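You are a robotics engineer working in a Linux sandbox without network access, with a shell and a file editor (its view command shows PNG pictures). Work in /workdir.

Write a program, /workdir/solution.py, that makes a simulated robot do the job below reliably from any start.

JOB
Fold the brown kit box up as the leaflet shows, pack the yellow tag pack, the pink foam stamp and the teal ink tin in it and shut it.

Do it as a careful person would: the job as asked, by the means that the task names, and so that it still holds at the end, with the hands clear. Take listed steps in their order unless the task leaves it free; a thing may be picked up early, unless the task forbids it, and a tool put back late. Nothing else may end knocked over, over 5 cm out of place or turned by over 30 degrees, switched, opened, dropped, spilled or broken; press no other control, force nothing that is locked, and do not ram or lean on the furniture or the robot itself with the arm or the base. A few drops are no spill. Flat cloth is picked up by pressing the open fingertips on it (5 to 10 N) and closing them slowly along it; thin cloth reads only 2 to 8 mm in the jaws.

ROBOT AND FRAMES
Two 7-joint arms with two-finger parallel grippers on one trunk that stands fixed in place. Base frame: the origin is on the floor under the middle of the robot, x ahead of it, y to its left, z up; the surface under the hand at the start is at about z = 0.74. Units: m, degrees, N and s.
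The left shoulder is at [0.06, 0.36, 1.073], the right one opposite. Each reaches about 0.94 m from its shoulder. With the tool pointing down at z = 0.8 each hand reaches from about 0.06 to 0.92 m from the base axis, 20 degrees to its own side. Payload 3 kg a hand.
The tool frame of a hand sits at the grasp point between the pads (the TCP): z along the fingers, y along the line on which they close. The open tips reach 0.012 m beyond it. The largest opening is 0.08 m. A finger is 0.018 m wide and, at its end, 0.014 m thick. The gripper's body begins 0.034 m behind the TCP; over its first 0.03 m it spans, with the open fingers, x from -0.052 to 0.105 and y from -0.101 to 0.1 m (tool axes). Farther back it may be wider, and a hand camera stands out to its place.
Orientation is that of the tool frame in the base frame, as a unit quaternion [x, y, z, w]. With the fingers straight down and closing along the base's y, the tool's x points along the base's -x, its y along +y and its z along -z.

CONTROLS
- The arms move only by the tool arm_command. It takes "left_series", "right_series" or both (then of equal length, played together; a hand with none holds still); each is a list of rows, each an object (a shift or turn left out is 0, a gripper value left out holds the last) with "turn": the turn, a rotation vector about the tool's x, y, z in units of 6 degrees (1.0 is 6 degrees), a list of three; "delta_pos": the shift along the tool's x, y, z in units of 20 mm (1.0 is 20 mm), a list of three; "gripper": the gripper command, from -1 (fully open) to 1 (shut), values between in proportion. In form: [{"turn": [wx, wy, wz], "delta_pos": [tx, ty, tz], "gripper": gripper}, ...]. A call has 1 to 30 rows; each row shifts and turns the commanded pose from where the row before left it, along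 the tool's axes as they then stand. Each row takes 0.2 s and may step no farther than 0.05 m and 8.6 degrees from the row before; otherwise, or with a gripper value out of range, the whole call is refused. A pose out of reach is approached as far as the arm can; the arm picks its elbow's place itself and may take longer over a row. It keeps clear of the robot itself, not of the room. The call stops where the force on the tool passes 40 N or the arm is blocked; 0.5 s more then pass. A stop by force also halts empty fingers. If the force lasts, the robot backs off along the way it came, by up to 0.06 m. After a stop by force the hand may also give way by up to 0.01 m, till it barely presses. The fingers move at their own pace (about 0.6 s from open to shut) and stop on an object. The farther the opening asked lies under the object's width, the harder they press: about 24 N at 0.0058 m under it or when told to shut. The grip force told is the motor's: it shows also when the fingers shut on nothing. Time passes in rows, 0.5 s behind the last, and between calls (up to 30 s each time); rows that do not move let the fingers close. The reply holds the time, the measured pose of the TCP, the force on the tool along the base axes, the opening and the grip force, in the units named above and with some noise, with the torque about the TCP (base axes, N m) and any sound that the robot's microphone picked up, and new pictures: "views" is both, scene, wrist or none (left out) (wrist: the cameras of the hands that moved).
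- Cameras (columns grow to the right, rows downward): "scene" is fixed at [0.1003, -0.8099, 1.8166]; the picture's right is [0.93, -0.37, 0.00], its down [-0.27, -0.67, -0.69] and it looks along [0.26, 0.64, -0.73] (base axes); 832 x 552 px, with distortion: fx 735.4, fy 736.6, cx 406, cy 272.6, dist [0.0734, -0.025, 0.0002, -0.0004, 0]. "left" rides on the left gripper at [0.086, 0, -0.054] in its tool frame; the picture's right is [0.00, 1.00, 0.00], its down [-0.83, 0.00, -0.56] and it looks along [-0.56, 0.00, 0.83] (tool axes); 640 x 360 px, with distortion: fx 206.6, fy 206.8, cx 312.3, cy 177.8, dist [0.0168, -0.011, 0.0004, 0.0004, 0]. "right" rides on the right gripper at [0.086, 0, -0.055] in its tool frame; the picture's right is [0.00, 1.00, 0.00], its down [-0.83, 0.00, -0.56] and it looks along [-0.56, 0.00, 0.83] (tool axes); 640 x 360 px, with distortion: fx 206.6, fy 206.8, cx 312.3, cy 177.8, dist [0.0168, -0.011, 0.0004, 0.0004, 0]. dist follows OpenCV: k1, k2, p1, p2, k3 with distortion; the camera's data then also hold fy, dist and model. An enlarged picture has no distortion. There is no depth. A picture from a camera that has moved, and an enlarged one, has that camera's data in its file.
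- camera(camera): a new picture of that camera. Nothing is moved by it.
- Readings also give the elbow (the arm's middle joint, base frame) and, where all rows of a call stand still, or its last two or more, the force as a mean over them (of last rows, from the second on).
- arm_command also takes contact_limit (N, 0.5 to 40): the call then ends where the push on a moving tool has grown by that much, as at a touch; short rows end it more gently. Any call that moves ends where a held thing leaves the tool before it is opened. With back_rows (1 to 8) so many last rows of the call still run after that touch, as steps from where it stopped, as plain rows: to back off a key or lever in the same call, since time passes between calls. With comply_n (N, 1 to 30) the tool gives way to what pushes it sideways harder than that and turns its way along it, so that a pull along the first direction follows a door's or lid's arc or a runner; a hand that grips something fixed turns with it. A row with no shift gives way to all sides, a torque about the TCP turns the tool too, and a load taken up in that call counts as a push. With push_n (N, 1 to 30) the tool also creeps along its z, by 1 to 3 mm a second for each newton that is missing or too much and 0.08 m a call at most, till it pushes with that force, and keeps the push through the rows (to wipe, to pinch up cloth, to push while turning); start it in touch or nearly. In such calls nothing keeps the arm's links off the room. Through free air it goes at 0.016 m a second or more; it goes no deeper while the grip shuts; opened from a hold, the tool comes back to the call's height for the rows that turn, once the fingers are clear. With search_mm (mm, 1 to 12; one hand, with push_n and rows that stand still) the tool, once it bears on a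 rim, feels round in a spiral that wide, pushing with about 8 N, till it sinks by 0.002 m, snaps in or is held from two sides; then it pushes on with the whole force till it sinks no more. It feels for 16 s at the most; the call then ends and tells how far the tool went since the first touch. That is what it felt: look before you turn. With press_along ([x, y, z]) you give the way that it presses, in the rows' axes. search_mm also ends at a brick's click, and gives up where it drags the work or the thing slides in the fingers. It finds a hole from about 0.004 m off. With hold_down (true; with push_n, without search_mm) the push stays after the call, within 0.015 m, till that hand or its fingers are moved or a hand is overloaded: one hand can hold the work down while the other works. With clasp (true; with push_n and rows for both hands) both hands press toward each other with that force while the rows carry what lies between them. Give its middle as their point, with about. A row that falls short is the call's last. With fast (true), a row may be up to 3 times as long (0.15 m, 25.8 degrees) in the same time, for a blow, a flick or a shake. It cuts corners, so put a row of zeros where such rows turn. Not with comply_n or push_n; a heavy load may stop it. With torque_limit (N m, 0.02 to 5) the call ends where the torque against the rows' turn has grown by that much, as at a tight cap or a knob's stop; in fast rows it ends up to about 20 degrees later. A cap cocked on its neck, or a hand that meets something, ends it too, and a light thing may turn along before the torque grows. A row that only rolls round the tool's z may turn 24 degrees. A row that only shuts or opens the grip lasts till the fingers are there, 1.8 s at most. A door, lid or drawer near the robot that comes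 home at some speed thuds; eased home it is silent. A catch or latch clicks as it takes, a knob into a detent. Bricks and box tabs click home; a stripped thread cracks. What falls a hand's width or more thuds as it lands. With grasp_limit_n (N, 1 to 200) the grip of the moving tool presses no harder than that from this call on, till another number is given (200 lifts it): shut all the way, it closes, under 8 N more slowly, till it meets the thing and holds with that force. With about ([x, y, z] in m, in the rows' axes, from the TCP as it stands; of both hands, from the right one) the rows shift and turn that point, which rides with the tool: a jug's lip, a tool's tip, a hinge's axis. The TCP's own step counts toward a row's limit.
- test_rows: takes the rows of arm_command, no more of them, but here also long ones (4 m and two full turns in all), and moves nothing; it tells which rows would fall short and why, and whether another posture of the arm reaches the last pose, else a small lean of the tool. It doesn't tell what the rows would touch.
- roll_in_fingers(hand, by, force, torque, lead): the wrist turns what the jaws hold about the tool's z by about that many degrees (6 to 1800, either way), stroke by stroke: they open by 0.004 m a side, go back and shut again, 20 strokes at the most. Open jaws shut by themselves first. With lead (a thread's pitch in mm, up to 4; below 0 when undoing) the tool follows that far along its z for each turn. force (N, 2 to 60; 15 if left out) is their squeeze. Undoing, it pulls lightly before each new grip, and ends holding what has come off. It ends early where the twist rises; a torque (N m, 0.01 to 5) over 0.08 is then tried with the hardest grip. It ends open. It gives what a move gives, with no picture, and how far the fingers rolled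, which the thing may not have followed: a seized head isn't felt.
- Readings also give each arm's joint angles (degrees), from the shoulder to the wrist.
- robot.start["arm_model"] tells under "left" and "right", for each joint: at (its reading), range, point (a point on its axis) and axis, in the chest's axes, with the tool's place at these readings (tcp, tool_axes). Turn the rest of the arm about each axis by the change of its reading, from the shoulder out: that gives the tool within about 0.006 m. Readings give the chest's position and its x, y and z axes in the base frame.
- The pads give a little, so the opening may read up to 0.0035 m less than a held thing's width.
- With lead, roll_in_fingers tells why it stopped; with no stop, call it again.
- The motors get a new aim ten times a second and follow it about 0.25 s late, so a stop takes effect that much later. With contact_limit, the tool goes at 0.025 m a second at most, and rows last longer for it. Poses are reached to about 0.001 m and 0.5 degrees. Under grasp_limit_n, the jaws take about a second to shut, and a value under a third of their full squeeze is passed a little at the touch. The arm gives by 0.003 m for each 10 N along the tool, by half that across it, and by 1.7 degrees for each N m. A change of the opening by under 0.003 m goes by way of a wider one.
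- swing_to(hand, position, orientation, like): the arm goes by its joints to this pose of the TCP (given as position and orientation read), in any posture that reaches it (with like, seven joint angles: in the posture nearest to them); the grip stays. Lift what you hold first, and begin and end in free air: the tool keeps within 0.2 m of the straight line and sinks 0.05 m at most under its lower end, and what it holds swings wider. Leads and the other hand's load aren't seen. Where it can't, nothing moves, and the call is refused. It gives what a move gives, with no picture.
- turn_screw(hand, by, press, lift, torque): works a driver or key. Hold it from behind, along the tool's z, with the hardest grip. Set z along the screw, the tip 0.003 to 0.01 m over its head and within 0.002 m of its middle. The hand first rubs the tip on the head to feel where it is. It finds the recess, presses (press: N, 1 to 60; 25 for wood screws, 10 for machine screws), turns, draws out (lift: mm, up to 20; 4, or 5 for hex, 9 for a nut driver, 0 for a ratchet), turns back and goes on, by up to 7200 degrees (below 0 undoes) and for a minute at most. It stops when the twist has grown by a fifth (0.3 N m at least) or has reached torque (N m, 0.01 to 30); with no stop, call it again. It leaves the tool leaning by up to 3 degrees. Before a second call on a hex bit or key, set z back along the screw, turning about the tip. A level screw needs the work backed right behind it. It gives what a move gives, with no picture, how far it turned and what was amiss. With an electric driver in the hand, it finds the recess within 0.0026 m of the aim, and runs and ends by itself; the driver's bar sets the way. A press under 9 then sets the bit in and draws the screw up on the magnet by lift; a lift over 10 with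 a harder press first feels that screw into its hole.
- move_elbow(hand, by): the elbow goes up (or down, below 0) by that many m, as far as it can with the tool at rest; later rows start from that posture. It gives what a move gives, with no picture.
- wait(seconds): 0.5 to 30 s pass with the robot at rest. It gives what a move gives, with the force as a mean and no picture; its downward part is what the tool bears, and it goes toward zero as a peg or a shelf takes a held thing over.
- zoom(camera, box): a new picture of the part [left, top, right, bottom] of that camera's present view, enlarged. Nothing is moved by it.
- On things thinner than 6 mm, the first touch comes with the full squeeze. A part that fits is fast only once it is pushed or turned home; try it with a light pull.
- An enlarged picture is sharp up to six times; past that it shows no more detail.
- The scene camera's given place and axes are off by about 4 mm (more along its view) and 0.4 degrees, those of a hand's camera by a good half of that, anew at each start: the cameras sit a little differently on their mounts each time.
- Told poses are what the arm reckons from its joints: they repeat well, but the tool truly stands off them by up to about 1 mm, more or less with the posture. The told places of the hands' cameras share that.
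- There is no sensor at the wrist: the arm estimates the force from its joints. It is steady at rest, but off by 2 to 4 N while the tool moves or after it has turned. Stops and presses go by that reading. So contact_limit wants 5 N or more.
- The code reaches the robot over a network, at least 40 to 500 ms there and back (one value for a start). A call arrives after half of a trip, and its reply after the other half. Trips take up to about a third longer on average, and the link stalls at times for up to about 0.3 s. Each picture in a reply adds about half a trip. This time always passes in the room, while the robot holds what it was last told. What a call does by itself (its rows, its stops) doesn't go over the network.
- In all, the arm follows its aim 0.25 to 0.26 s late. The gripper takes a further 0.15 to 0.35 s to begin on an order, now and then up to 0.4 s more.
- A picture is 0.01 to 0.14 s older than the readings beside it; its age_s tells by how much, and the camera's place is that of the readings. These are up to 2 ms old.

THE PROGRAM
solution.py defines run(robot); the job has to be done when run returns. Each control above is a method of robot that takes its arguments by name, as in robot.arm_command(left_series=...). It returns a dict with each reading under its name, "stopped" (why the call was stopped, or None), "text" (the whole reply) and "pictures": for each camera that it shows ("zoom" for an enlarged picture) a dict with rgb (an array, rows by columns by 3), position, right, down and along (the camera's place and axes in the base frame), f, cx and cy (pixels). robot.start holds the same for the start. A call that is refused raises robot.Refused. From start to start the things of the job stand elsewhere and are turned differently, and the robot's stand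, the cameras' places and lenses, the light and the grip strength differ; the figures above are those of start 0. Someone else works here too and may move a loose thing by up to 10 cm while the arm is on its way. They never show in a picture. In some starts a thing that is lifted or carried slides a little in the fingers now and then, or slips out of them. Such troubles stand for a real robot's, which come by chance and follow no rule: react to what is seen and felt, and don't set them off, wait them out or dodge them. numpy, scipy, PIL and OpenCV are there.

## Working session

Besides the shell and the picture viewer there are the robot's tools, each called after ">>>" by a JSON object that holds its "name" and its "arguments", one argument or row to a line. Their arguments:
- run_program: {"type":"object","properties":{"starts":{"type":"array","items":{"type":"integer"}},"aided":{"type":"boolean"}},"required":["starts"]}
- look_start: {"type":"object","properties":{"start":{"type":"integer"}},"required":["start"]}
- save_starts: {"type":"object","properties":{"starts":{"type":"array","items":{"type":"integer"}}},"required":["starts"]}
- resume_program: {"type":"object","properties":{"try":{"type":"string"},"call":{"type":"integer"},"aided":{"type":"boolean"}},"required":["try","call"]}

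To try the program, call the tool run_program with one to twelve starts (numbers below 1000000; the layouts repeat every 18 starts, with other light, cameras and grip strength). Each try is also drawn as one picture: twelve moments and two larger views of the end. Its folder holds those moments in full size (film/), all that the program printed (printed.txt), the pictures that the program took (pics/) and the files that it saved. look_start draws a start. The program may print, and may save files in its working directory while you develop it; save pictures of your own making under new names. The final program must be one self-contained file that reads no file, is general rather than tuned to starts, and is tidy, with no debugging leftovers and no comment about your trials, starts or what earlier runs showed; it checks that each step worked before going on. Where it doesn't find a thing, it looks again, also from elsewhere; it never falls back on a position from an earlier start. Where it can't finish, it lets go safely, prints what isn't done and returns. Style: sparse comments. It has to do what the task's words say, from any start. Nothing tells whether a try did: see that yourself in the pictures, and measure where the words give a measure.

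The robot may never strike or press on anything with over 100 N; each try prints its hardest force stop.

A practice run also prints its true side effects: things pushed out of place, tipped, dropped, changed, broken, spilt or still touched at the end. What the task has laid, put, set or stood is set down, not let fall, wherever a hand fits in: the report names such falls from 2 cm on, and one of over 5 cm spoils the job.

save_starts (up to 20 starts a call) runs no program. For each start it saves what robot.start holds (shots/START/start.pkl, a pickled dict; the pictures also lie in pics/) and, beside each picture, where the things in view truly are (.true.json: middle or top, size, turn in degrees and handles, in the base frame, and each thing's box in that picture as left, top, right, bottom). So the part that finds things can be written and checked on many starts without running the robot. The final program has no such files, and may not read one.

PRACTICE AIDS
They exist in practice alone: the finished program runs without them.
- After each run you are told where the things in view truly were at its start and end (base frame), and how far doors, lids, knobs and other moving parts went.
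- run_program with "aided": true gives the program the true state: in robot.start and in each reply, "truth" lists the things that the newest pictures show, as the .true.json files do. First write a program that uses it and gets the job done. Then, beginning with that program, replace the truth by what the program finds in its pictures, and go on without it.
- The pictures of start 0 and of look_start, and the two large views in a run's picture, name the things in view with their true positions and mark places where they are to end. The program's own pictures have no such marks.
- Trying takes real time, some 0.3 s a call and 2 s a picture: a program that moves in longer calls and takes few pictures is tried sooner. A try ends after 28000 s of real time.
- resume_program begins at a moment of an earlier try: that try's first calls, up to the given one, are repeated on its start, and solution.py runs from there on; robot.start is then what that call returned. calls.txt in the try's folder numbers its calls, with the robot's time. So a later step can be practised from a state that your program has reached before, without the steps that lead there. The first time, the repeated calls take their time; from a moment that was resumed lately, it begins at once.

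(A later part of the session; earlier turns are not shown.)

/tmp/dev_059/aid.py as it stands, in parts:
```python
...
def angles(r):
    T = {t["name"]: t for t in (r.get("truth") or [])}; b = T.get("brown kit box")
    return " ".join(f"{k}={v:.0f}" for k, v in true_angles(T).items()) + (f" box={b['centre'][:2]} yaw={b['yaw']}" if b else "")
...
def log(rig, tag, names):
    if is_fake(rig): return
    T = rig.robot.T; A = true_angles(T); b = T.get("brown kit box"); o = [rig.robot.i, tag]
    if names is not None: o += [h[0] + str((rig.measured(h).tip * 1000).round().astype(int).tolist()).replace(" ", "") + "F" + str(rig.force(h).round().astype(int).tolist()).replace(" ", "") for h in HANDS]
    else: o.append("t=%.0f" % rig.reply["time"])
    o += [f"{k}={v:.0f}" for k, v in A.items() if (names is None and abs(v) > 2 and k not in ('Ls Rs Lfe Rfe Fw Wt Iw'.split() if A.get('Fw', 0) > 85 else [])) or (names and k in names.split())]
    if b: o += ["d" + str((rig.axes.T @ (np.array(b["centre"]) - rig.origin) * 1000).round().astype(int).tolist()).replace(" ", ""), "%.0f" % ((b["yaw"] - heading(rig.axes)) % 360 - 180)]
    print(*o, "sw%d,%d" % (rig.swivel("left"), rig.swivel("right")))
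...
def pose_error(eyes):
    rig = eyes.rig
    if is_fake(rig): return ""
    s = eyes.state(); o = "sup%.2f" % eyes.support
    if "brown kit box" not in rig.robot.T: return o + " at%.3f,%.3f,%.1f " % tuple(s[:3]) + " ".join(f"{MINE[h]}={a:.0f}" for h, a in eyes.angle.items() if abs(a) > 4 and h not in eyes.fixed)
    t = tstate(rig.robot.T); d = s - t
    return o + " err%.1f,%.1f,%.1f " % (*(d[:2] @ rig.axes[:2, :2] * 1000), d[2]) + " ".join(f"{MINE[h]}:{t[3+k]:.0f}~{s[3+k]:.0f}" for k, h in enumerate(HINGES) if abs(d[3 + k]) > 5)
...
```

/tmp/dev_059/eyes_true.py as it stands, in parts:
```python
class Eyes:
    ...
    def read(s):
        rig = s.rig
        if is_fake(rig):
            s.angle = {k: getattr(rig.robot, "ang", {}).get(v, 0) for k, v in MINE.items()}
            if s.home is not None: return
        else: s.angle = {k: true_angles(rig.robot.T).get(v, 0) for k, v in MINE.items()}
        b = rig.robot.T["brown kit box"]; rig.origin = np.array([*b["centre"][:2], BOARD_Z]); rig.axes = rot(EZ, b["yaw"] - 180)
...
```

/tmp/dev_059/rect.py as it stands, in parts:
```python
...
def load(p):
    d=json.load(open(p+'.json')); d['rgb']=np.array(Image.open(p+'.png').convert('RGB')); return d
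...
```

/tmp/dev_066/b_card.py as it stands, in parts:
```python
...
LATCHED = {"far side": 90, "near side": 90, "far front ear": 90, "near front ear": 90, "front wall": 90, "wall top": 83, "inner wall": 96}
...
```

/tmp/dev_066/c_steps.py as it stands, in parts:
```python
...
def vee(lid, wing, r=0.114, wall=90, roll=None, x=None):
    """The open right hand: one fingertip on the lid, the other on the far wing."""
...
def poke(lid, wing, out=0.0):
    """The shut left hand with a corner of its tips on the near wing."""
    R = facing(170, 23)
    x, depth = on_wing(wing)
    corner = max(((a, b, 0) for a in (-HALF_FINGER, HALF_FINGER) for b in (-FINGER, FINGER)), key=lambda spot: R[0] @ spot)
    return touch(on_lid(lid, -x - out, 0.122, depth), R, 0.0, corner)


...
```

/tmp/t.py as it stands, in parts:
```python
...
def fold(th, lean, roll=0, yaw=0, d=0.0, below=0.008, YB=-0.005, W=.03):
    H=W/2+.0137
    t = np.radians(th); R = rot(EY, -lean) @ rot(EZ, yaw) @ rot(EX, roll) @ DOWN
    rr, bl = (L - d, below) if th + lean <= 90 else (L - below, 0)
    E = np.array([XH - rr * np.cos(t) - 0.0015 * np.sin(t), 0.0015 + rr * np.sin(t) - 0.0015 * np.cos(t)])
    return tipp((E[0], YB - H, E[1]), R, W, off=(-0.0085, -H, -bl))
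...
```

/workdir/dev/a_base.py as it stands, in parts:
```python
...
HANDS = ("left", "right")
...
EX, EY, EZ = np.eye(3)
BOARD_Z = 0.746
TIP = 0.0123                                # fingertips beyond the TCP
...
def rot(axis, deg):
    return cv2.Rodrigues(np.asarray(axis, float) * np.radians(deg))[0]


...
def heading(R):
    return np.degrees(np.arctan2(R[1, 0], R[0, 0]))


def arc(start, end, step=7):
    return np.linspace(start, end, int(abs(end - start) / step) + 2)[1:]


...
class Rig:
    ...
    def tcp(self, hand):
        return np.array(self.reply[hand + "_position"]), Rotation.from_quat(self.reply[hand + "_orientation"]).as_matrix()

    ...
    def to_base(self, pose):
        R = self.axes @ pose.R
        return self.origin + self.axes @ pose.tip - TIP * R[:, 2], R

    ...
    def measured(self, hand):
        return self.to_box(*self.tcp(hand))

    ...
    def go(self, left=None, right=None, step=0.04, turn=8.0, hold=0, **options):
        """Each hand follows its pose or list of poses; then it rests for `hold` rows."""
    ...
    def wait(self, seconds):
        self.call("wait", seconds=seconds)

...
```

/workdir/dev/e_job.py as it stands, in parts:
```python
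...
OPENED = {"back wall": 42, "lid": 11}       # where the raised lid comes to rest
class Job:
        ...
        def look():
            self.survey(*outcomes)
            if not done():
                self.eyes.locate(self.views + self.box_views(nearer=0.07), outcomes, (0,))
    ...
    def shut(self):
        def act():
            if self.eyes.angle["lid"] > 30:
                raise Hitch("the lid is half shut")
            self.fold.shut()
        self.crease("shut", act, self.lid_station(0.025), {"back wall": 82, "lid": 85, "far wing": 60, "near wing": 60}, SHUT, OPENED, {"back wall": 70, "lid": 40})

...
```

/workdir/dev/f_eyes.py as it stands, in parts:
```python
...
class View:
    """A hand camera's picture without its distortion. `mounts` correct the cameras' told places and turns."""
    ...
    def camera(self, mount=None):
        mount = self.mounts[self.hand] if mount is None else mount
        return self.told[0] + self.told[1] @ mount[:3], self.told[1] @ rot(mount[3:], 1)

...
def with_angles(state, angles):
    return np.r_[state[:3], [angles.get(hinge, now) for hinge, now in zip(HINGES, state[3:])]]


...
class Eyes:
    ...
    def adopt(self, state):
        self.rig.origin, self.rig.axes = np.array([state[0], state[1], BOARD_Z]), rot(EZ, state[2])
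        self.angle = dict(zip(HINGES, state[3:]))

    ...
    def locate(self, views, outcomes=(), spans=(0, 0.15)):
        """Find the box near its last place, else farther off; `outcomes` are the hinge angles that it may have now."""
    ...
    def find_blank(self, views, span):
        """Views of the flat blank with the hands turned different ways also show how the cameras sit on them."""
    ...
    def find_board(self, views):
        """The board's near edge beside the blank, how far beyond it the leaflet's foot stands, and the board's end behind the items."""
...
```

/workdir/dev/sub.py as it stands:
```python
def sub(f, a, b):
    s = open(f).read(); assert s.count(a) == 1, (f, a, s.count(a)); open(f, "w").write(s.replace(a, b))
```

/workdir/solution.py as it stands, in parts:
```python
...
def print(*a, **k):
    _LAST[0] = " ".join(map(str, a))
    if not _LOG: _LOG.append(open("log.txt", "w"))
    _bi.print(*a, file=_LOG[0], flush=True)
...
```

```bash
cd /workdir/dev; cat > /tmp/x5.py <<'EOF'

# ---- resumed look at a final-build try: rebuild the estimate from its pictures, then shut with logs
import json as _json, pickle as _pk2
def _pic(run, name):
    p = _json.load(open(f"/workdir/runs/{run}/pics/{name}.json")); p["rgb"] = cv2.imread(f"/workdir/runs/{run}/pics/{name}.png")[..., ::-1].copy(); return p
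class _P:
    fake = False
    def __init__(s, robot):
        s.robot, s.Refused, s.i, s.T = robot, robot.Refused, 0, {}
        with open("/workdir/runs/073_start212/rec.pkl", "rb") as f: s0 = _pk2.load(f)[2]
        s.start = {**s0, **robot.wait(seconds=0.5)}
    def __getattr__(s, name):
        def call(**kw):
            s.i += 1; r = getattr(s.robot, name)(**kw)
            for t in r.get("truth") or []: s.T[t["name"]] = t
            if "heard" in r["text"]: print("   ", [l for l in r["text"].splitlines() if "heard" in l])
            if name == "arm_command" and _V[0]: log(_V[0], "  .", "Fw Wt Iw Bw Lid")
            return r
        return call
_TAG = [None]; _V = [None]
def run(robot):
    P = _P(robot); job = Job(P); rig, eyes = job.rig, job.eyes; R = "072_start212"
    V = lambda *names: [View(_pic(R, n), n[4:], 0.08, eyes.mounts, rig.origin) for n in names]
    a = V("000_left", "000_right"); eyes.find_blank(a, 0.2); b = V("006_left", "007_right"); eyes.find_blank(a + b, 0); eyes.find_board(a + b)
    print(eyes.mounts)
    eyes.fixed = LATCHED
    eyes.adopt(with_angles(np.r_[0.619, -0.074, 4, np.zeros(14)], {**LATCHED, **OPENED, "far back ear": 92, "near back ear": 92, "far wing": 52, "near wing": 54, "flap": 92}))
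    eyes.locate(V("338_left", "339_right"), [OPENED]); eyes.look(*HANDS)
    print(pose_error(eyes), angles({"truth": list(P.T.values())}))
    _V[0] = rig
    _follow = eyes.follow
    def stop(*a): raise SystemError
    eyes.follow = stop
    try: job.fold.shut()
    except SystemError: pass
    print(angles({"truth": list(P.T.values())}))
EOF
cat a_base.py b_card.py c_steps.py d_pack.py f_eyes.py e_job.py aid.py /tmp/x5.py > ../solution.py; python3 -m py_compile ../solution.py; cp /tmp/x5.py x5.py
```

```text
(no output)
```

>>> {"name": "resume_program", "arguments": {
  "try": "072_start212",
  "call": 295,
  "aided": true
}}

```text
start 212: the program ran to its end; ended at 581 s after 16 calls; force stops 0; side effects: kit box lid is still touched; picture: runs/074_start212/film.png
truly, at the start (base frame, m): brown kit box middle [0.689, 0.049, 0.747], turned -177.0 degrees; yellow tag pack middle [0.684, 0.384, 0.755], turned 67.0 degrees; brown kit box inside top [0.689, 0.048, 0.749], turned -177.0 degrees; pink foam stamp middle [0.622, 0.469, 0.756], turned 36.0 degrees; teal ink tin middle [0.804, 0.265, 0.756], turned 174.0 degrees; brown kit box right back ear middle [0.576, -0.064, 0.747], turned to 0.0 degrees (shut 90.0, open 0.0); brown kit box right side middle [0.571, 0.044, 0.747], turned to 0.0 degrees (shut 90.0, open 0.0); brown kit box right lid wing middle [0.592, -0.17, 0.747], turned to 0.0 degrees (shut 90.0, open 0.0); brown kit box right front ear middle [0.566, 0.151, 0.747], turned to -0.0 degrees (shut 90.0, open 0.0); brown kit box back wall middle [0.694, -0.059, 0.747], turned to -0.0 degrees (shut 90.0, open 0.0); brown kit box inner wall middle [0.681, 0.217, 0.747], turned to -0.0 degrees (shut 90.0, open 0.0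)
truly, at the end (base frame, m): brown kit box middle [0.623, -0.073, 0.747], turned -175.0 degrees; pink foam stamp middle [0.592, -0.107, 0.759], turned 5.0 degrees; brown kit box left lid wing middle [0.71, -0.066, 0.815], turned to 88.0 degrees (shut 90.0, open 0.0); brown kit box lid flap middle [0.618, -0.007, 0.843], turned to 91.7 degrees (shut 90.0, open 0.0); brown kit box wall top middle [0.617, 0.005, 0.801], turned to 82.5 degrees (shut 90.0, open 0.0); brown kit box lid middle [0.624, -0.085, 0.832], turned to 65.1 degrees (shut 90.0, open 0.0); brown kit box front wall middle [0.616, 0.008, 0.774], turned to 89.5 degrees (shut 90.0, open 0.0); brown kit box left side middle [0.714, -0.066, 0.774], turned to 89.9 degrees (shut 90.0, open 0.0); brown kit box left back ear middle [0.691, -0.145, 0.774], turned to 91.5 degrees (shut 90.0, open 0.0); brown kit box right lid wing middle [0.535, -0.08, 0.815], turned to 87.9 degrees (shut 90.0, open 0.0); brown kit box back wall middle [0.629, -0.154, 0.774], turned to 90.5 degrees (shut 90.0, open 0.0); brown kit box right side middle [0.531, -0.08, 0.774], turned to 89.9 degrees (shut 90.0, open 0.0); brown kit box right back ear middle [0.567, -0.155, 0.774], turned to 92.0 degrees (shut 90.0, open 0.0); black work board middle [0.78, 0.032, 0.743], turned -87.0 degrees; leaflet middle [0.952, 0.04, 0.879], turned -87.0 degrees
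truly, parts that move: brown kit box right back ear turns from 90 (shut) to 0 (open) degrees: 0 at the start, -27.9 to 159 on the way, 92 at the end; brown kit box right side turns from 90 (shut) to 0 (open) degrees: 0 at the start, -3.7 to 146.4 on the way, 89.9 at the end; brown kit box right lid wing turns from 90 (shut) to 0 (open) degrees: 0 at the start, -6.4 to 111.3 on the way, 87.9 at the end; brown kit box right front ear turns from 90 (shut) to 0 (open) degrees: -0 at the start, -27.9 to 148.8 on the way, 89.6 at the end; brown kit box back wall turns from 90 (shut) to 0 (open) degrees: -0 at the start, -5.2 to 90.5 on the way, 90.5 at the end; brown kit box inner wall turns from 90 (shut) to 0 (open) degrees: -0 at the start, -0 to 109.4 on the way, 96.7 at the end; brown kit box lid turns from 90 (shut) to 0 (open) degrees: 0 at the start, -3.1 to 65.1 on the way, 65.1 at the end; brown kit box front wall turns from 90 (shut) to 0 (open) degrees: -0 at the start, -0 to 90.6 on the way, 89.5 at the end
{'left': array([ 0.0014, -0.001 , -0.0004, -0.3759,  0.0024, -0.1703]), 'right': array([ 0.0009, -0.0019, -0.0015, -0.2309,  0.081 ,  0.0397])}
sup0.83 err0.2,0.4,0.4 Bw:0~41 Lbe:0~92 Rbe:0~92 Ls=90 Rs=90 Lfe=90 Rfe=90 Fw=90 Wt=82 Iw=97 Lid=11 Lw=51 Rw=54 Fl=92 box=[0.622, -0.075] yaw=-177.0
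3   . l[-10,110,159]F[-2,1,-2] r[-10,-300,200]F[0,0,1] Fw=90 Wt=82 Iw=97 Bw=42 Lid=11 d[0,-1,1] -0 sw4,39
4   . l[-50,75,66]F[-1,-1,0] r[72,-231,76]F[-1,1,1] Fw=90 Wt=82 Iw=97 Bw=42 Lid=11 d[0,-1,1] -0 sw10,67
5   . l[-50,73,57]F[-7,1,19] r[71,-231,76]F[-1,0,1] Fw=90 Wt=82 Iw=97 Bw=42 Lid=36 d[0,-1,2] -0 sw11,67
5 up l[-50,74,57]F[-6,3,19] r[71,-10,141]F[-1,-1,0] Bw=42 Lid=36 Lw=51 Rw=54 d[0,-1,2] -0 sw11,66
7   . l[-49,74,57]F[-6,3,18] r[71,-9,141]F[1,-1,1] Fw=90 Wt=82 Iw=97 Bw=42 Lid=27 d[0,-1,1] -0 sw11,66
8   . l[-50,73,57]F[-6,3,19] r[71,-26,152]F[-1,-1,2] Fw=90 Wt=82 Iw=97 Bw=42 Lid=27 d[0,-1,1] -0 sw11,67
9   . l[-50,74,65]F[-1,0,0] r[71,-27,151]F[-1,-1,-1] Fw=90 Wt=82 Iw=97 Bw=90 Lid=27 d[0,-1,1] -0 sw10,67
10   . l[-120,-26,153]F[0,3,-2] r[71,-27,151]F[-1,0,0] Fw=90 Wt=82 Iw=97 Bw=89 Lid=28 d[1,0,1] 1 sw-14,67
10 squeezed l[-92,-17,147]F[-9,2,-1] r[44,-24,148]F[9,0,1] Bw=89 Lid=28 Lw=109 Rw=104 d[1,0,1] 1 sw-15,67
11   . l[-92,-17,147]F[-9,2,-1] r[44,-24,148]F[9,0,1] Fw=90 Wt=82 Iw=97 Bw=89 Lid=57 d[-1,-1,1] 2 sw-15,67
11 58 l[-90,22,93]F[-6,1,-3] r[42,19,105]F[6,0,2] Bw=89 Lid=57 Lw=109 Rw=111 d[-1,-1,1] 2 sw-15,55
12   . l[-90,22,93]F[-6,1,-3] r[42,19,105]F[6,0,2] Fw=90 Wt=82 Iw=97 Bw=89 Lid=58 d[2,0,1] 1 sw-15,55
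12 rel l[-131,22,95]F[-1,1,-2] r[60,12,121]F[1,0,-1] Bw=89 Lid=58 Lw=88 Rw=88 d[2,0,1] 1 sw-16,47
elbow right 48 34 [-22.  48.  49.]
14   . l[-130,22,95]F[-1,1,-2] r[60,12,122]F[0,1,0] Fw=90 Wt=82 Iw=97 Bw=89 Lid=65 d[2,1,1] 2 sw-16,34
Ls=90 Rs=90 Lfe=90 Rfe=90 Fw=90 Wt=82 Iw=97 Lbe=92 Rbe=92 Bw=89 Lid=65 Lw=88 Rw=88 Fl=92 box=[0.623, -0.073] yaw=-175.0
```

```bash
cd /workdir/dev; cat > /tmp/x6.py <<'EOF'

def run(robot):
    r = robot.start
    print({k: v for k, v in r.items() if k.split("_")[-1] in ("position", "force", "width", "stopped")}, r["text"][-300:])
    T = {}
    for c in ("left", "right", "scene"):
        for t in robot.camera(camera=c).get("truth") or []: T[t["name"]] = t
    print(angles({"truth": list(T.values())}))
EOF
cat a_base.py b_card.py c_steps.py d_pack.py f_eyes.py e_job.py aid.py /tmp/x6.py > ../solution.py; python3 -m py_compile ../solution.py
```

```text
(no output)
```

>>> {"name": "resume_program", "arguments": {
  "try": "072_start212",
  "call": 301,
  "aided": true
}}

```text
start 212: the program ran to its end; ended at 561 s after 3 calls; force stops 0; side effects: kit box lid is still touched; picture: runs/075_start212/film.png
truly, at the start (base frame, m): brown kit box middle [0.689, 0.049, 0.747], turned -177.0 degrees; yellow tag pack middle [0.684, 0.384, 0.755], turned 67.0 degrees; brown kit box inside top [0.689, 0.048, 0.749], turned -177.0 degrees; pink foam stamp middle [0.622, 0.469, 0.756], turned 36.0 degrees; teal ink tin middle [0.804, 0.265, 0.756], turned 174.0 degrees; brown kit box right back ear middle [0.576, -0.064, 0.747], turned to 0.0 degrees (shut 90.0, open 0.0); brown kit box right side middle [0.571, 0.044, 0.747], turned to 0.0 degrees (shut 90.0, open 0.0); brown kit box right lid wing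 middle [0.592, -0.17, 0.747], turned to 0.0 degrees (shut 90.0, open 0.0); brown kit box right front ear middle [0.566, 0.151, 0.747], turned to -0.0 degrees (shut 90.0, open 0.0); brown kit box back wall middle [0.694, -0.059, 0.747], turned to -0.0 degrees (shut 90.0, open 0.0); brown kit box inner wall middle [0.681, 0.217, 0.747], turned to -0.0 degrees (shut 90.0, open 0.0)
truly, at the end (base frame, m): brown kit box middle [0.622, -0.075, 0.747], turned -177.0 degrees; yellow tag pack middle [0.658, -0.074, 0.758], turned 3.0 degrees; pink foam stamp middle [0.591, -0.108, 0.759], turned 4.0 degrees; brown kit box left lid wing middle [0.724, -0.1, 0.864], turned to 50.7 degrees (shut 90.0, open 0.0); brown kit box wall top middle [0.618, 0.004, 0.801], turned to 82.4 degrees (shut 90.0, open 0.0); brown kit box inner wall middle [0.618, 0.0, 0.775], turned to 96.7 degrees (shut 90.0, open 0.0); brown kit box front wall middle [0.617, 0.007, 0.774], turned to 89.5 degrees (shut 90.0, open 0.0); brown kit box lid middle [0.625, -0.122, 0.869], turned to 27.3 degrees (shut 90.0, open 0.0); brown kit box lid flap middle [0.622, -0.067, 0.926], turned to 91.7 degrees (shut 90.0, open 0.0); brown kit box right side middle [0.531, -0.08, 0.774], turned to 90.1 degrees (shut 90.0, open 0.0); brown kit box right lid wing middle [0.525, -0.111, 0.864], turned to 53.5 degrees (shut 90.0, open 0.0); brown kit box left side middle [0.713, -0.069, 0.774], turned to 90.0 degrees (shut 90.0, open 0.0); brown kit box left back ear middle [0.689, -0.148, 0.774], turned to 91.6 degrees (shut 90.0, open 0.0); brown kit box back wall middle [0.627, -0.156, 0.774], turned to 89.8 degrees (shut 90.0, open 0.0); black work board middle [0.78, 0.032, 0.743], turned -87.0 degrees; leaflet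 middle [0.952, 0.04, 0.879], turned -87.0 degrees
truly, parts that move: brown kit box right back ear turns from 90 (shut) to 0 (open) degrees: 0 at the start, 0 to 92.1 on the way, 92 at the end; brown kit box right side turns from 90 (shut) to 0 (open) degrees: 0 at the start, 0 to 90.1 on the way, 90.1 at the end; brown kit box right lid wing turns from 90 (shut) to 0 (open) degrees: 0 at the start, 0 to 53.5 on the way, 53.5 at the end; brown kit box right front ear turns from 90 (shut) to 0 (open) degrees: -0 at the start, -0 to -0 on the way, -0 at the end; brown kit box back wall turns from 90 (shut) to 0 (open) degrees: -0 at the start, -0 to 90.5 on the way, 89.8 at the end; brown kit box inner wall turns from 90 (shut) to 0 (open) degrees: -0 at the start, -0 to 96.7 on the way, 96.7 at the end; brown kit box lid flap turns from 90 (shut) to 0 (open) degrees: 91.7 at the start, 91.7 to 91.7 on the way, 91.7 at the end; brown kit box wall top turns from 90 (shut) to 0 (open) degrees: 82.4 at the start, 82.4 to 82.4 on the way, 82.4 at the end
{'stopped': None, 'left_position': [0.5665, 0.0013, 0.8213], 'left_force': [-1.8, 0.3, -0.9], 'left_width': 0.0, 'left_finger_force': 16.2, 'right_position': [0.6972, -0.1055, 0.9063], 'right_force': [2.2, -0.1, 1.1], 'right_width': 0.08, 'right_finger_force': 0.1} h: 0.08
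right_finger_force: 0.1
right_joint angles: [-39.8, 75.9, 72.9, 89.9, -23.4, 59.4, -75.1]
right_elbow: [0.351, -0.4989, 1.126]
left joints allow a turn about the tool's z of: [190.0, -210.0]
chest position: [0.0001, 0.0, 1.0729]
chest axes: [[1.0, 0.0, 0.0], [0.0, 1.0, 0.0], [0.0, 0.0, 1.0]]
Ls=90 Rs=90 Fw=90 Wt=82 Iw=97 Lbe=92 Bw=90 Lid=27 Lw=51 Rw=54 Fl=92 box=[0.622, -0.075] yaw=-177.0
```

>>> {"name": "resume_program", "arguments": {
  "try": "072_start212",
  "call": 303,
  "aided": true
}}

```text
start 212: the program ran to its end; ended at 567 s after 3 calls; force stops 0; side effects: kit box lid is still touched; kit box right dust is still touched; picture: runs/076_start212/film.png
truly, at the start (base frame, m): brown kit box middle [0.689, 0.049, 0.747], turned -177.0 degrees; yellow tag pack middle [0.684, 0.384, 0.755], turned 67.0 degrees; brown kit box inside top [0.689, 0.048, 0.749], turned -177.0 degrees; pink foam stamp middle [0.622, 0.469, 0.756], turned 36.0 degrees; teal ink tin middle [0.804, 0.265, 0.756], turned 174.0 degrees; brown kit box right back ear middle [0.576, -0.064, 0.747], turned to 0.0 degrees (shut 90.0, open 0.0); brown kit box right side middle [0.571, 0.044, 0.747], turned to 0.0 degrees (shut 90.0, open 0.0); brown kit box right lid wing middle [0.592, -0.17, 0.747], turned to 0.0 degrees (shut 90.0, open 0.0); brown kit box right front ear middle [0.566, 0.151, 0.747], turned to -0.0 degrees (shut 90.0, open 0.0); brown kit box back wall middle [0.694, -0.059, 0.747], turned to -0.0 degrees (shut 90.0, open 0.0); brown kit box inner wall middle [0.681, 0.217, 0.747], turned to -0.0 degrees (shut 90.0, open 0.0)
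truly, at the end (base frame, m): brown kit box middle [0.638, -0.05, 0.747], turned -165.0 degrees; yellow tag pack middle [0.674, -0.042, 0.758], turned 15.0 degrees; brown kit box inside top [0.639, -0.051, 0.749], turned -165.0 degrees; pink foam stamp middle [0.615, -0.089, 0.759], turned 16.0 degrees; teal ink tin middle [0.598, -0.033, 0.759], turned 169.0 degrees; brown kit box lid middle [0.651, -0.097, 0.869], turned to 27.9 degrees (shut 90.0, open 0.0); brown kit box right lid wing middle [0.553, -0.104, 0.864], turned to 63.8 degrees (shut 90.0, open 0.0); brown kit box lid flap middle [0.637, -0.045, 0.927], turned to 91.7 degrees (shut 90.0, open 0.0); brown kit box left lid wing middle [0.743, -0.056, 0.865], turned to 51.1 degrees (shut 90.0, open 0.0); brown kit box back wall middle [0.659, -0.129, 0.774], turned to 88.6 degrees (shut 90.0, open 0.0); brown kit box right side middle [0.55, -0.073, 0.774], turned to 90.1 degrees (shut 90.0, open 0.0); brown kit box right back ear middle [0.598, -0.14, 0.774], turned to 91.9 degrees (shut 90.0, open 0.0); brown kit box left side middle [0.727, -0.026, 0.774], turned to 90.0 degrees (shut 90.0, open 0.0); brown kit box wall top middle [0.618, 0.026, 0.801], turned to 82.4 degrees (shut 90.0, open 0.0); brown kit box inner wall middle [0.619, 0.022, 0.775], turned to 96.7 degrees (shut 90.0, open 0.0); brown kit box front wall middle [0.617, 0.029, 0.774], turned to 89.5 degrees (shut 90.0, open 0.0)
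truly, parts that move: brown kit box right back ear turns from 90 (shut) to 0 (open) degrees: 0 at the start, 0 to 91.9 on the way, 91.9 at the end; brown kit box right side turns from 90 (shut) to 0 (open) degrees: 0 at the start, 0 to 90.1 on the way, 90.1 at the end; brown kit box right lid wing turns from 90 (shut) to 0 (open) degrees: 0 at the start, 0 to 64.3 on the way, 63.8 at the end; brown kit box right front ear turns from 90 (shut) to 0 (open) degrees: -0 at the start, -0 to -0 on the way, -0 at the end; brown kit box back wall turns from 90 (shut) to 0 (open) degrees: -0 at the start, -0 to 90.1 on the way, 88.6 at the end; brown kit box inner wall turns from 90 (shut) to 0 (open) degrees: -0 at the start, -0 to 96.7 on the way, 96.7 at the end; brown kit box left lid wing turns from 90 (shut) to 0 (open) degrees: 50.7 at the start, 50.7 to 51.1 on the way, 51.1 at the end; brown kit box wall top turns from 90 (shut) to 0 (open) degrees: 82.4 at the start, 82.4 to 82.4 on the way, 82.4 at the end
{'stopped': None, 'left_position': [0.5292, -0.0952, 0.9052], 'left_force': [-2.7, 2.5, -1.5], 'left_width': 0.0, 'left_finger_force': 16.2, 'right_position': [0.6682, -0.1027, 0.9022], 'right_force': [-0.6, 1.7, 0.0], 'right_width': 0.08, 'right_finger_force': 0.1} .0, 67.8, -76.0]
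right_elbow: [0.353, -0.4949, 1.125]
left joints allow a turn about the tool's z of: [290.0, -110.0]
right joints allow a turn about the tool's z of: [220.0, -140.0]
chest position: [-0.0, -0.0001, 1.0729]
chest axes: [[1.0, 0.0, 0.0001], [0.0, 1.0, 0.0001], [-0.0001, -0.0001, 1.0]]
Ls=90 Rs=90 Fw=90 Wt=82 Iw=97 Rbe=92 Bw=89 Lid=28 Lw=51 Rw=64 Fl=92 box=[0.638, -0.05] yaw=-165.0
```

>>> {"name": "resume_program", "arguments": {
  "try": "072_start212",
  "call": 302,
  "aided": true
}}

```text
start 212: the program ran to its end; ended at 564 s after 3 calls; force stops 0; side effects: kit box lid is still touched; picture: runs/077_start212/film.png
truly, at the start (base frame, m): brown kit box middle [0.689, 0.049, 0.747], turned -177.0 degrees; yellow tag pack middle [0.684, 0.384, 0.755], turned 67.0 degrees; brown kit box inside top [0.689, 0.048, 0.749], turned -177.0 degrees; pink foam stamp middle [0.622, 0.469, 0.756], turned 36.0 degrees; teal ink tin middle [0.804, 0.265, 0.756], turned 174.0 degrees; brown kit box right back ear middle [0.576, -0.064, 0.747], turned to 0.0 degrees (shut 90.0, open 0.0); brown kit box right side middle [0.571, 0.044, 0.747], turned to 0.0 degrees (shut 90.0, open 0.0); brown kit box right lid wing middle [0.592, -0.17, 0.747], turned to 0.0 degrees (shut 90.0, open 0.0); brown kit box right front ear middle [0.566, 0.151, 0.747], turned to -0.0 degrees (shut 90.0, open 0.0); brown kit box back wall middle [0.694, -0.059, 0.747], turned to -0.0 degrees (shut 90.0, open 0.0); brown kit box inner wall middle [0.681, 0.217, 0.747], turned to -0.0 degrees (shut 90.0, open 0.0)
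truly, at the end (base frame, m): brown kit box middle [0.622, -0.075, 0.747], turned -177.0 degrees; yellow tag pack middle [0.658, -0.074, 0.758], turned 3.0 degrees; brown kit box inside top [0.622, -0.077, 0.749], turned -177.0 degrees; pink foam stamp middle [0.591, -0.108, 0.759], turned 4.0 degrees; teal ink tin middle [0.588, -0.05, 0.759], turned 157.0 degrees; brown kit box left lid wing middle [0.724, -0.1, 0.865], turned to 50.7 degrees (shut 90.0, open 0.0); brown kit box right lid wing middle [0.525, -0.111, 0.864], turned to 53.5 degrees (shut 90.0, open 0.0); brown kit box lid middle [0.625, -0.122, 0.869], turned to 26.8 degrees (shut 90.0, open 0.0); brown kit box lid flap middle [0.622, -0.068, 0.926], turned to 91.7 degrees (shut 90.0, open 0.0); brown kit box left side middle [0.713, -0.069, 0.774], turned to 90.0 degrees (shut 90.0, open 0.0); brown kit box right side middle [0.531, -0.08, 0.774], turned to 90.1 degrees (shut 90.0, open 0.0); brown kit box back wall middle [0.627, -0.156, 0.774], turned to 90.1 degrees (shut 90.0, open 0.0); brown kit box wall top middle [0.618, 0.004, 0.801], turned to 82.4 degrees (shut 90.0, open 0.0); brown kit box inner wall middle [0.618, 0.0, 0.775], turned to 96.7 degrees (shut 90.0, open 0.0); brown kit box front wall middle [0.617, 0.007, 0.774], turned to 89.5 degrees (shut 90.0, open 0.0); black work board middle [0.78, 0.032, 0.743], turned -87.0 degrees
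truly, parts that move: brown kit box right back ear turns from 90 (shut) to 0 (open) degrees: 0 at the start, 0 to 0 on the way, 0 at the end; brown kit box right side turns from 90 (shut) to 0 (open) degrees: 0 at the start, 0 to 90.1 on the way, 90.1 at the end; brown kit box right lid wing turns from 90 (shut) to 0 (open) degrees: 0 at the start, 0 to 53.5 on the way, 53.5 at the end; brown kit box right front ear turns from 90 (shut) to 0 (open) degrees: -0 at the start, -0 to -0 on the way, -0 at the end; brown kit box back wall turns from 90 (shut) to 0 (open) degrees: -0 at the start, -0 to 90.1 on the way, 90.1 at the end; brown kit box inner wall turns from 90 (shut) to 0 (open) degrees: -0 at the start, -0 to 96.7 on the way, 96.7 at the end; brown kit box left lid wing turns from 90 (shut) to 0 (open) degrees: 50.7 at the start, 50.7 to 50.7 on the way, 50.7 at the end; brown kit box wall top turns from 90 (shut) to 0 (open) degrees: 82.4 at the start, 82.4 to 82.4 on the way, 82.4 at the end
{'stopped': None, 'left_position': [0.4975, -0.1065, 0.9102], 'left_force': [-0.5, 3.4, -2.1], 'left_width': 0.0, 'left_finger_force': 16.2, 'right_position': [0.6971, -0.1057, 0.9063], 'right_force': [0.0, 0.5, 0.4], 'right_width': 0.08, 'right_finger_force': 0.1} th: 0.08
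right_finger_force: 0.1
right_joint angles: [-39.8, 75.9, 72.9, 90.0, -23.4, 59.4, -75.1]
right_elbow: [0.35, -0.4989, 1.127]
left joints allow a turn about the tool's z of: [290.0, -110.0]
chest position: [0.0001, 0.0, 1.0729]
chest axes: [[1.0, 0.0, 0.0], [0.0, 1.0, 0.0], [0.0, 0.0, 1.0]]
Ls=90 Rs=90 Fw=90 Wt=82 Iw=97 Bw=90 Lid=27 Lw=51 Rw=54 Fl=92 box=[0.622, -0.075] yaw=-177.0
```

```bash
cd /workdir/dev; cat > x7.py <<'EOF'

import pickle as _pk2
class _P:
    fake = False
    def __init__(s, robot):
        s.robot, s.Refused, s.i, s.T = robot, robot.Refused, 0, {}
        with open("/workdir/runs/073_start212/rec.pkl", "rb") as f: s0 = _pk2.load(f)[2]
        s.start = {**s0, **robot.start}
    def __getattr__(s, name):
        def call(**kw):
            s.i += 1; r = getattr(s.robot, name)(**kw)
            for t in r.get("truth") or []: s.T[t["name"]] = t
            if "heard" in r["text"]: print("   ", [l for l in r["text"].splitlines() if "heard" in l])
            return r
        return call
_TAG = [None]
def run(robot):
    P = _P(robot); job = Job(P); rig, eyes = job.rig, job.eyes
    want = vee(27, 35); p, R = rig.tcp("right")
    rig.axes = rot(EZ, heading(R @ want.R.T)); rig.origin = p + TIP * R[:, 2] - rig.axes @ want.tip; 
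    print(rig.origin, heading(rig.axes), (rig.measured("left").tip - poke(27, 35).tip) * 1000)
    rig.origin[2] = BOARD_Z
    def see(tag):
        for h in ("left", "scene"): P.camera(camera=h)
        log(rig, tag, "Bw Lid Lw Rw")
    if _STEP:
        see("start")
        for w in arc(35, 113, 8):
            rig.go(left=poke(27, w), right=vee(27, w)); see("%d" % w)
    else:
        rig.go(left=[poke(27, w) for w in arc(35, 113, 8)], right=[vee(27, w) for w in arc(35, 113, 8)]); see("end")
EOF
(cat a_base.py b_card.py c_steps.py d_pack.py f_eyes.py e_job.py aid.py x7.py; echo "_STEP = 0") > ../solution.py; python3 -m py_compile ../solution.py; grep -E "again|no longer|still" ../runs/073_start212/log.txt
```

```text
again sc0.63 err-0,-1,0,-1 [ 0. -2.  0.]
again sc0.69 err1,0,0,1 [1. 1. 0.]
again sc0.84 err-0,0,0,0 [ 1. -1.  0.]
again sc0.85 err-0,0,0,0 [0. 0. 0.]
again sc0.86 err-1,1,0,-4 [ 6. -4.  0.]
again sc0.81 err-0,1,0,-4 [ 1. -0.  0.]
```

>>> {"name": "resume_program", "arguments": {
  "try": "072_start212",
  "call": 302,
  "aided": true
}}

```text
start 212: the program ran to its end; ended at 567 s after 3 calls; force stops 0; side effects: kit box lid is still touched; kit box right dust is still touched; kit box left dust is still touched; picture: runs/078_start212/film.png
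truly, at the start (base frame, m): brown kit box middle [0.689, 0.049, 0.747], turned -177.0 degrees; yellow tag pack middle [0.684, 0.384, 0.755], turned 67.0 degrees; brown kit box inside top [0.689, 0.048, 0.749], turned -177.0 degrees; pink foam stamp middle [0.622, 0.469, 0.756], turned 36.0 degrees; teal ink tin middle [0.804, 0.265, 0.756], turned 174.0 degrees; brown kit box right back ear middle [0.576, -0.064, 0.747], turned to 0.0 degrees (shut 90.0, open 0.0); brown kit box right side middle [0.571, 0.044, 0.747], turned to 0.0 degrees (shut 90.0, open 0.0); brown kit box right lid wing middle [0.592, -0.17, 0.747], turned to 0.0 degrees (shut 90.0, open 0.0); brown kit box right front ear middle [0.566, 0.151, 0.747], turned to -0.0 degrees (shut 90.0, open 0.0); brown kit box back wall middle [0.694, -0.059, 0.747], turned to -0.0 degrees (shut 90.0, open 0.0); brown kit box inner wall middle [0.681, 0.217, 0.747], turned to -0.0 degrees (shut 90.0, open 0.0)
truly, at the end (base frame, m): brown kit box middle [0.621, -0.072, 0.747], turned -176.0 degrees; yellow tag pack middle [0.658, -0.072, 0.758], turned 4.0 degrees; brown kit box inside top [0.622, -0.074, 0.749], turned -176.0 degrees; pink foam stamp middle [0.591, -0.106, 0.759], turned 4.0 degrees; teal ink tin middle [0.587, -0.048, 0.759], turned 158.0 degrees; brown kit box right lid wing middle [0.542, -0.109, 0.864], turned to 104.3 degrees (shut 90.0, open 0.0); brown kit box left lid wing middle [0.703, -0.098, 0.864], turned to 109.8 degrees (shut 90.0, open 0.0); brown kit box lid middle [0.625, -0.122, 0.869], turned to 28.1 degrees (shut 90.0, open 0.0); brown kit box lid flap middle [0.621, -0.069, 0.928], turned to 91.7 degrees (shut 90.0, open 0.0); brown kit box right side middle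 [0.53, -0.079, 0.774], turned to 90.1 degrees (shut 90.0, open 0.0); brown kit box left side middle [0.713, -0.066, 0.774], turned to 90.0 degrees (shut 90.0, open 0.0); brown kit box back wall middle [0.627, -0.155, 0.774], turned to 88.0 degrees (shut 90.0, open 0.0); brown kit box right back ear middle [0.565, -0.154, 0.774], turned to 92.0 degrees (shut 90.0, open 0.0); brown kit box wall top middle [0.616, 0.006, 0.801], turned to 82.4 degrees (shut 90.0, open 0.0); brown kit box inner wall middle [0.616, 0.002, 0.775], turned to 96.7 degrees (shut 90.0, open 0.0); brown kit box front wall middle [0.616, 0.009, 0.774], turned to 89.5 degrees (shut 90.0, open 0.0)
truly, parts that move: brown kit box right back ear turns from 90 (shut) to 0 (open) degrees: 0 at the start, 0 to 92 on the way, 92 at the end; brown kit box right side turns from 90 (shut) to 0 (open) degrees: 0 at the start, 0 to 90.1 on the way, 90.1 at the end; brown kit box right lid wing turns from 90 (shut) to 0 (open) degrees: 0 at the start, 0 to 104.3 on the way, 104.3 at the end; brown kit box right front ear turns from 90 (shut) to 0 (open) degrees: -0 at the start, -0 to -0 on the way, -0 at the end; brown kit box back wall turns from 90 (shut) to 0 (open) degrees: -0 at the start, -0 to 90.1 on the way, 88 at the end; brown kit box inner wall turns from 90 (shut) to 0 (open) degrees: -0 at the start, -0 to 96.7 on the way, 96.7 at the end; brown kit box left lid wing turns from 90 (shut) to 0 (open) degrees: 50.7 at the start, 50.7 to 109.8 on the way, 109.8 at the end; brown kit box wall top turns from 90 (shut) to 0 (open) degrees: 82.4 at the start, 82.4 to 82.4 on the way, 82.4 at the end
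[ 0.6213 -0.0744  0.7462] 3.3190661946074678 [-0.2828 -0.1878 -0.7095]
3 end l[-92,-17,148]F[-13,3,-1] r[44,-24,148]F[11,1,0] Bw=88 Lid=28 Lw=110 Rw=104 d[0,2,1] 1 sw-15,68
```

```bash
cd /workdir/dev; python3 - <<'EOF'
from sub import sub
sub('x7.py', '    rig.origin[2] = BOARD_Z\n', '    rig.origin[2] = BOARD_Z\n    rig.aim = {"left": rig.to_base(poke(27, 35)), "right": rig.to_base(vee(27, 35))}\n')
EOF
(cat a_base.py b_card.py c_steps.py d_pack.py f_eyes.py e_job.py aid.py x7.py; echo "_STEP = 0") > ../solution.py; python3 -m py_compile ../solution.py; ls ../runs/076_start212/film
```

```text
00_558s.png
01_558s.png
02_558s.png
03_567s.png
04_567s.png
05_567s.png
06_567s.png
07_567s.png
08_567s.png
09_567s.png
10_567s.png
11_567s.png
```

>>> {"name": "resume_program", "arguments": {
  "try": "072_start212",
  "call": 302,
  "aided": true
}}

```text
start 212: the program ran to its end; ended at 567 s after 3 calls; force stops 0; side effects: kit box lid is still touched; kit box right dust is still touched; kit box left dust is still touched; picture: runs/079_start212/film.png
truly, at the start (base frame, m): brown kit box middle [0.689, 0.049, 0.747], turned -177.0 degrees; yellow tag pack middle [0.684, 0.384, 0.755], turned 67.0 degrees; brown kit box inside top [0.689, 0.048, 0.749], turned -177.0 degrees; pink foam stamp middle [0.622, 0.469, 0.756], turned 36.0 degrees; teal ink tin middle [0.804, 0.265, 0.756], turned 174.0 degrees; brown kit box right back ear middle [0.576, -0.064, 0.747], turned to 0.0 degrees (shut 90.0, open 0.0); brown kit box right side middle [0.571, 0.044, 0.747], turned to 0.0 degrees (shut 90.0, open 0.0); brown kit box right lid wing middle [0.592, -0.17, 0.747], turned to 0.0 degrees (shut 90.0, open 0.0); brown kit box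 right front ear middle [0.566, 0.151, 0.747], turned to -0.0 degrees (shut 90.0, open 0.0); brown kit box back wall middle [0.694, -0.059, 0.747], turned to -0.0 degrees (shut 90.0, open 0.0); brown kit box inner wall middle [0.681, 0.217, 0.747], turned to -0.0 degrees (shut 90.0, open 0.0)
truly, at the end (base frame, m): brown kit box middle [0.621, -0.074, 0.748], turned -176.0 degrees; yellow tag pack middle [0.658, -0.073, 0.758], turned 4.0 degrees; brown kit box inside top [0.621, -0.076, 0.749], turned -176.0 degrees; pink foam stamp middle [0.591, -0.108, 0.759], turned 4.0 degrees; teal ink tin middle [0.587, -0.05, 0.76], turned 158.0 degrees; brown kit box right lid wing middle [0.542, -0.109, 0.864], turned to 104.9 degrees (shut 90.0, open 0.0); brown kit box left lid wing middle [0.704, -0.098, 0.864], turned to 109.0 degrees (shut 90.0, open 0.0); brown kit box lid middle [0.625, -0.122, 0.869], turned to 27.3 degrees (shut 90.0, open 0.0); brown kit box lid flap middle [0.621, -0.069, 0.927], turned to 91.7 degrees (shut 90.0, open 0.0); brown kit box right side middle [0.53, -0.081, 0.774], turned to 90.1 degrees (shut 90.0, open 0.0); brown kit box left side middle [0.713, -0.067, 0.774], turned to 90.0 degrees (shut 90.0, open 0.0); brown kit box back wall middle [0.627, -0.156, 0.774], turned to 89.0 degrees (shut 90.0, open 0.0); brown kit box right back ear middle [0.565, -0.155, 0.774], turned to 92.0 degrees (shut 90.0, open 0.0); brown kit box wall top middle [0.615, 0.004, 0.801], turned to 82.4 degrees (shut 90.0, open 0.0); brown kit box inner wall middle [0.616, 0.001, 0.775], turned to 96.7 degrees (shut 90.0, open 0.0); brown kit box front wall middle [0.615, 0.008, 0.774], turned to 89.5 degrees (shut 90.0, open 0.0)
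truly, parts that move: brown kit box right back ear turns from 90 (shut) to 0 (open) degrees: 0 at the start, 0 to 92 on the way, 92 at the end; brown kit box right side turns from 90 (shut) to 0 (open) degrees: 0 at the start, 0 to 90.1 on the way, 90.1 at the end; brown kit box right lid wing turns from 90 (shut) to 0 (open) degrees: 0 at the start, 0 to 104.9 on the way, 104.9 at the end; brown kit box right front ear turns from 90 (shut) to 0 (open) degrees: -0 at the start, -0 to -0 on the way, -0 at the end; brown kit box back wall turns from 90 (shut) to 0 (open) degrees: -0 at the start, -0 to 90.1 on the way, 89 at the end; brown kit box inner wall turns from 90 (shut) to 0 (open) degrees: -0 at the start, -0 to 96.7 on the way, 96.7 at the end; brown kit box left lid wing turns from 90 (shut) to 0 (open) degrees: 50.7 at the start, 50.7 to 109 on the way, 109 at the end; brown kit box wall top turns from 90 (shut) to 0 (open) degrees: 82.4 at the start, 82.4 to 82.4 on the way, 82.4 at the end
[ 0.6213 -0.0744  0.7462] 3.3190661946074678 [-0.2828 -0.1878 -0.7095]
3 end l[-92,-17,147]F[-12,4,-2] r[44,-24,149]F[10,1,-1] Bw=89 Lid=27 Lw=109 Rw=105 d[0,0,2] 1 sw-15,68
```

```bash
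cd /workdir/runs; for d in 05[5-9]_* 06[0-5]_* 073_*; do [ -f $d/log.txt ] || continue; python3 - $d <<'EOF'
import re,sys
t=open(sys.argv[1]+'/log.txt').read()
o=[sys.argv[1][:3]+sys.argv[1][9:]]
for tag in ('up','squeezed','58'):
    m=re.findall(r'^\d+ '+tag+r' l\[.*?F\[(.*?)\] r\[.*?F\[(.*?)\] (.*?)( d\[.*?\] \S+)? sw',t,re.M)
    if m:
        l,r,a,d=m[-1]
        o.append(re.sub(r'Bw=\d+ Lid=\d+ ','',a) if tag=='up' else '| %s %s D%d%s'%(l,r,int(r.split(',')[0])-int(l.split(',')[0]),d))
f=re.findall(r'followed sup(\S+)',t)
if len(o)>1: print(*o,*f)
EOF
done
```

```text
0551 Lw=53 Rw=53 | -12,1,0 11,0,-1 D23 d[1,0,2] 1 | -9,-3,1 7,1,0 D16 d[-1,-1,1] 2 0.78
05513 Lw=53 Rw=55 | -11,0,1 11,-1,0 D22 d[0,0,1] 0 | -3,0,1 5,-1,-1 D8 d[-1,0,2] 1 0.67
0552 Lw=52 Rw=55 | -9,2,-1 8,0,-1 D17 d[1,-1,2] 1 | -5,-1,-1 5,-1,2 D10 d[0,-1,1] 2 0.47
0555 Lw=52 Rw=54
0565 Lw=52 Rw=54
05816 Lw=51 Rw=53 | -11,2,1 10,-1,-2 D21 d[0,0,2] 0 | -5,1,0 4,-1,2 D9 d[-1,0,1] 1 0.81
05817 Lw=53 Rw=57 | -13,0,2 12,-1,2 D25 d[0,1,2] 0 | -7,0,4 6,-2,2 D13 d[-2,-1,1] 1 0.41
0583 Lw=51 Rw=55 | -7,3,-1 9,-3,1 D16 d[1,1,1] 1 | -3,0,-1 4,-4,1 D7 d[0,0,1] 2 0.69
0585 Lw=53 Rw=55 | -13,5,1 9,0,-2 D22 d[0,0,2] 1 | -8,3,1 5,1,1 D13 d[-1,-2,1] 2 0.41
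0589 Lw=51 Rw=55 | -10,1,0 11,0,1 D21 d[0,-1,1] 1 | -5,-1,-1 7,-2,2 D12 d[0,-2,1] 2 0.58
05918 Lw=52 Rw=54 | -10,-1,4 10,1,0 D20 d[0,1,2] 1 | -4,-3,2 5,-1,2 D9 d[0,0,2] 2 0.76
05922 Lw=52 Rw=57 | -9,1,-1 7,-2,-1 D16 d[-1,1,2] 1 | -5,-1,0 2,-2,0 D7 d[-1,0,1] 2 0.77
05924 Lw=51 Rw=60 | -11,-1,2 12,0,0 D23 d[1,2,2] -0 | -7,-3,2 6,-3,2 D13 d[0,0,1] 1 0.77
05926 Lw=53 Rw=54 | -10,5,2 12,-1,0 D22 d[0,2,1] 1 | -5,2,0 5,-1,2 D10 d[-1,1,1] 2 0.58
05928 Lw=53 Rw=55 | -10,3,3 10,-1,1 D20 d[0,-2,2] -0 | -6,2,0 5,-2,4 D11 d[-2,-2,2] 2 0.41
05929 Lw=52 Rw=56 | -14,5,1 10,-1,-3 D24 d[1,1,2] 1 | -8,3,2 4,0,1 D12 d[-1,0,1] 2 0.45
05930 Lw=53 Rw=53 | -11,-4,-1 12,0,0 D23 d[0,1,2] 1 | -6,-5,0 6,1,3 D12 d[-1,0,1] 2 0.74
05933 Lw=53 Rw=54 | -7,1,2 8,-1,1 D15 d[0,0,2] 0 | -2,1,1 3,0,1 D5 d[0,-1,1] 1 0.58
06140 Lw=51 Rw=56 | -8,-2,5 11,0,-1 D19 d[0,-1,2] 1 | -5,-3,3 2,-2,3 D7 d[-1,-1,1] 2 0.57
06142 Lw=51 Rw=56 | -10,-1,-5 10,-1,1 D20 d[0,1,1] 1 | -5,-1,-6 5,-2,4 D10 d[0,1,2] 1 0.72
06143 Lw=52 Rw=55 | -9,0,2 9,1,-1 D18 d[0,1,2] 1 | -5,1,2 5,0,1 D10 d[0,0,1] 2 0.62
06145 Lw=52 Rw=54 | -10,0,3 9,-1,-2 D19 d[0,1,2] 1 | -5,1,2 5,2,1 D10 d[-1,0,1] 2 0.49
06148 Lw=52 Rw=55 | -12,1,-2 9,0,1 D21 d[0,0,2] 1 | -8,1,-1 4,-3,0 D12 d[-1,-1,2] 2 0.52
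06149 Lw=52 Rw=54 | -11,-3,4 10,-1,0 D21 d[1,0,2] -0 | -5,-5,4 8,-2,1 D13 d[-1,-1,1] 1 0.50
06152 Lw=51 Rw=55 | -11,-5,-2 10,-1,-1 D21 d[0,-1,2] 0 | -8,-4,-1 6,-3,3 D14 d[0,0,1] 1 0.52
06153 Lw=52 Rw=60 | -8,-2,-1 9,-2,2 D17 d[0,-1,2] 0 | -2,-1,0 6,1,4 D8 d[-1,0,1] 1 0.63
06254 Lw=50 Rw=54 | -8,2,-1 8,-2,-1 D16 d[1,1,1] 1 | -3,2,-1 8,-2,-1 D11 d[0,1,1] 2 0.46
06255 Lw=50 Rw=55 | -10,0,0 8,-2,1 D18 d[0,-2,1] 1 | -6,0,2 4,0,2 D10 d[-1,-2,1] 2 0.49
06256 Lw=52 Rw=57 | -11,1,-1 11,-1,0 D22 d[0,1,2] 0 | -6,-1,0 4,1,4 D10 d[-2,1,1] 1 0.33
06257 Lw=54 Rw=55 | -8,-3,1 10,-1,-1 D18 d[0,0,1] 0 | -3,-4,0 4,0,3 D7 d[-1,0,1] 1 0.39
06258 Lw=52 Rw=56 | -11,4,1 10,-2,0 D21 d[1,-1,2] -0 | -4,2,-2 4,-1,4 D8 d[0,-1,2] 2 0.58
06259 Lw=52 Rw=56 | -11,2,-6 12,-1,0 D23 d[0,1,2] 1 | -6,1,-4 7,-1,1 D13 d[-1,-1,1] 2 0.77
06260 Lw=50 Rw=57 | -12,1,2 10,-1,-3 D22 d[0,0,2] -0 | -8,-1,4 7,1,-1 D15 d[-1,-1,2] 2 0.65
06261 Lw=53 Rw=55 | -6,0,2 9,-3,0 D15 d[1,-2,2] 0 | 0,-1,3 5,-1,2 D5 d[-1,-2,1] 1 0.33
06262 Lw=52 Rw=55 | -10,0,0 8,0,0 D18 d[1,1,2] 0 | -7,-1,2 6,0,2 D13 d[0,1,1] 1 0.63
06268 Lw=51 Rw=55 | -12,1,0 12,-1,0 D24 d[0,-1,2] 0 | -7,-1,1 6,-1,1 D13 d[-1,-2,1] 1 0.56
073212 Lw=52 Rw=54 | -11,3,-5 8,0,-1 D19 d[1,1,2] 0 | -6,3,-4 4,1,0 D10 d[0,0,1] 0 0.78
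```

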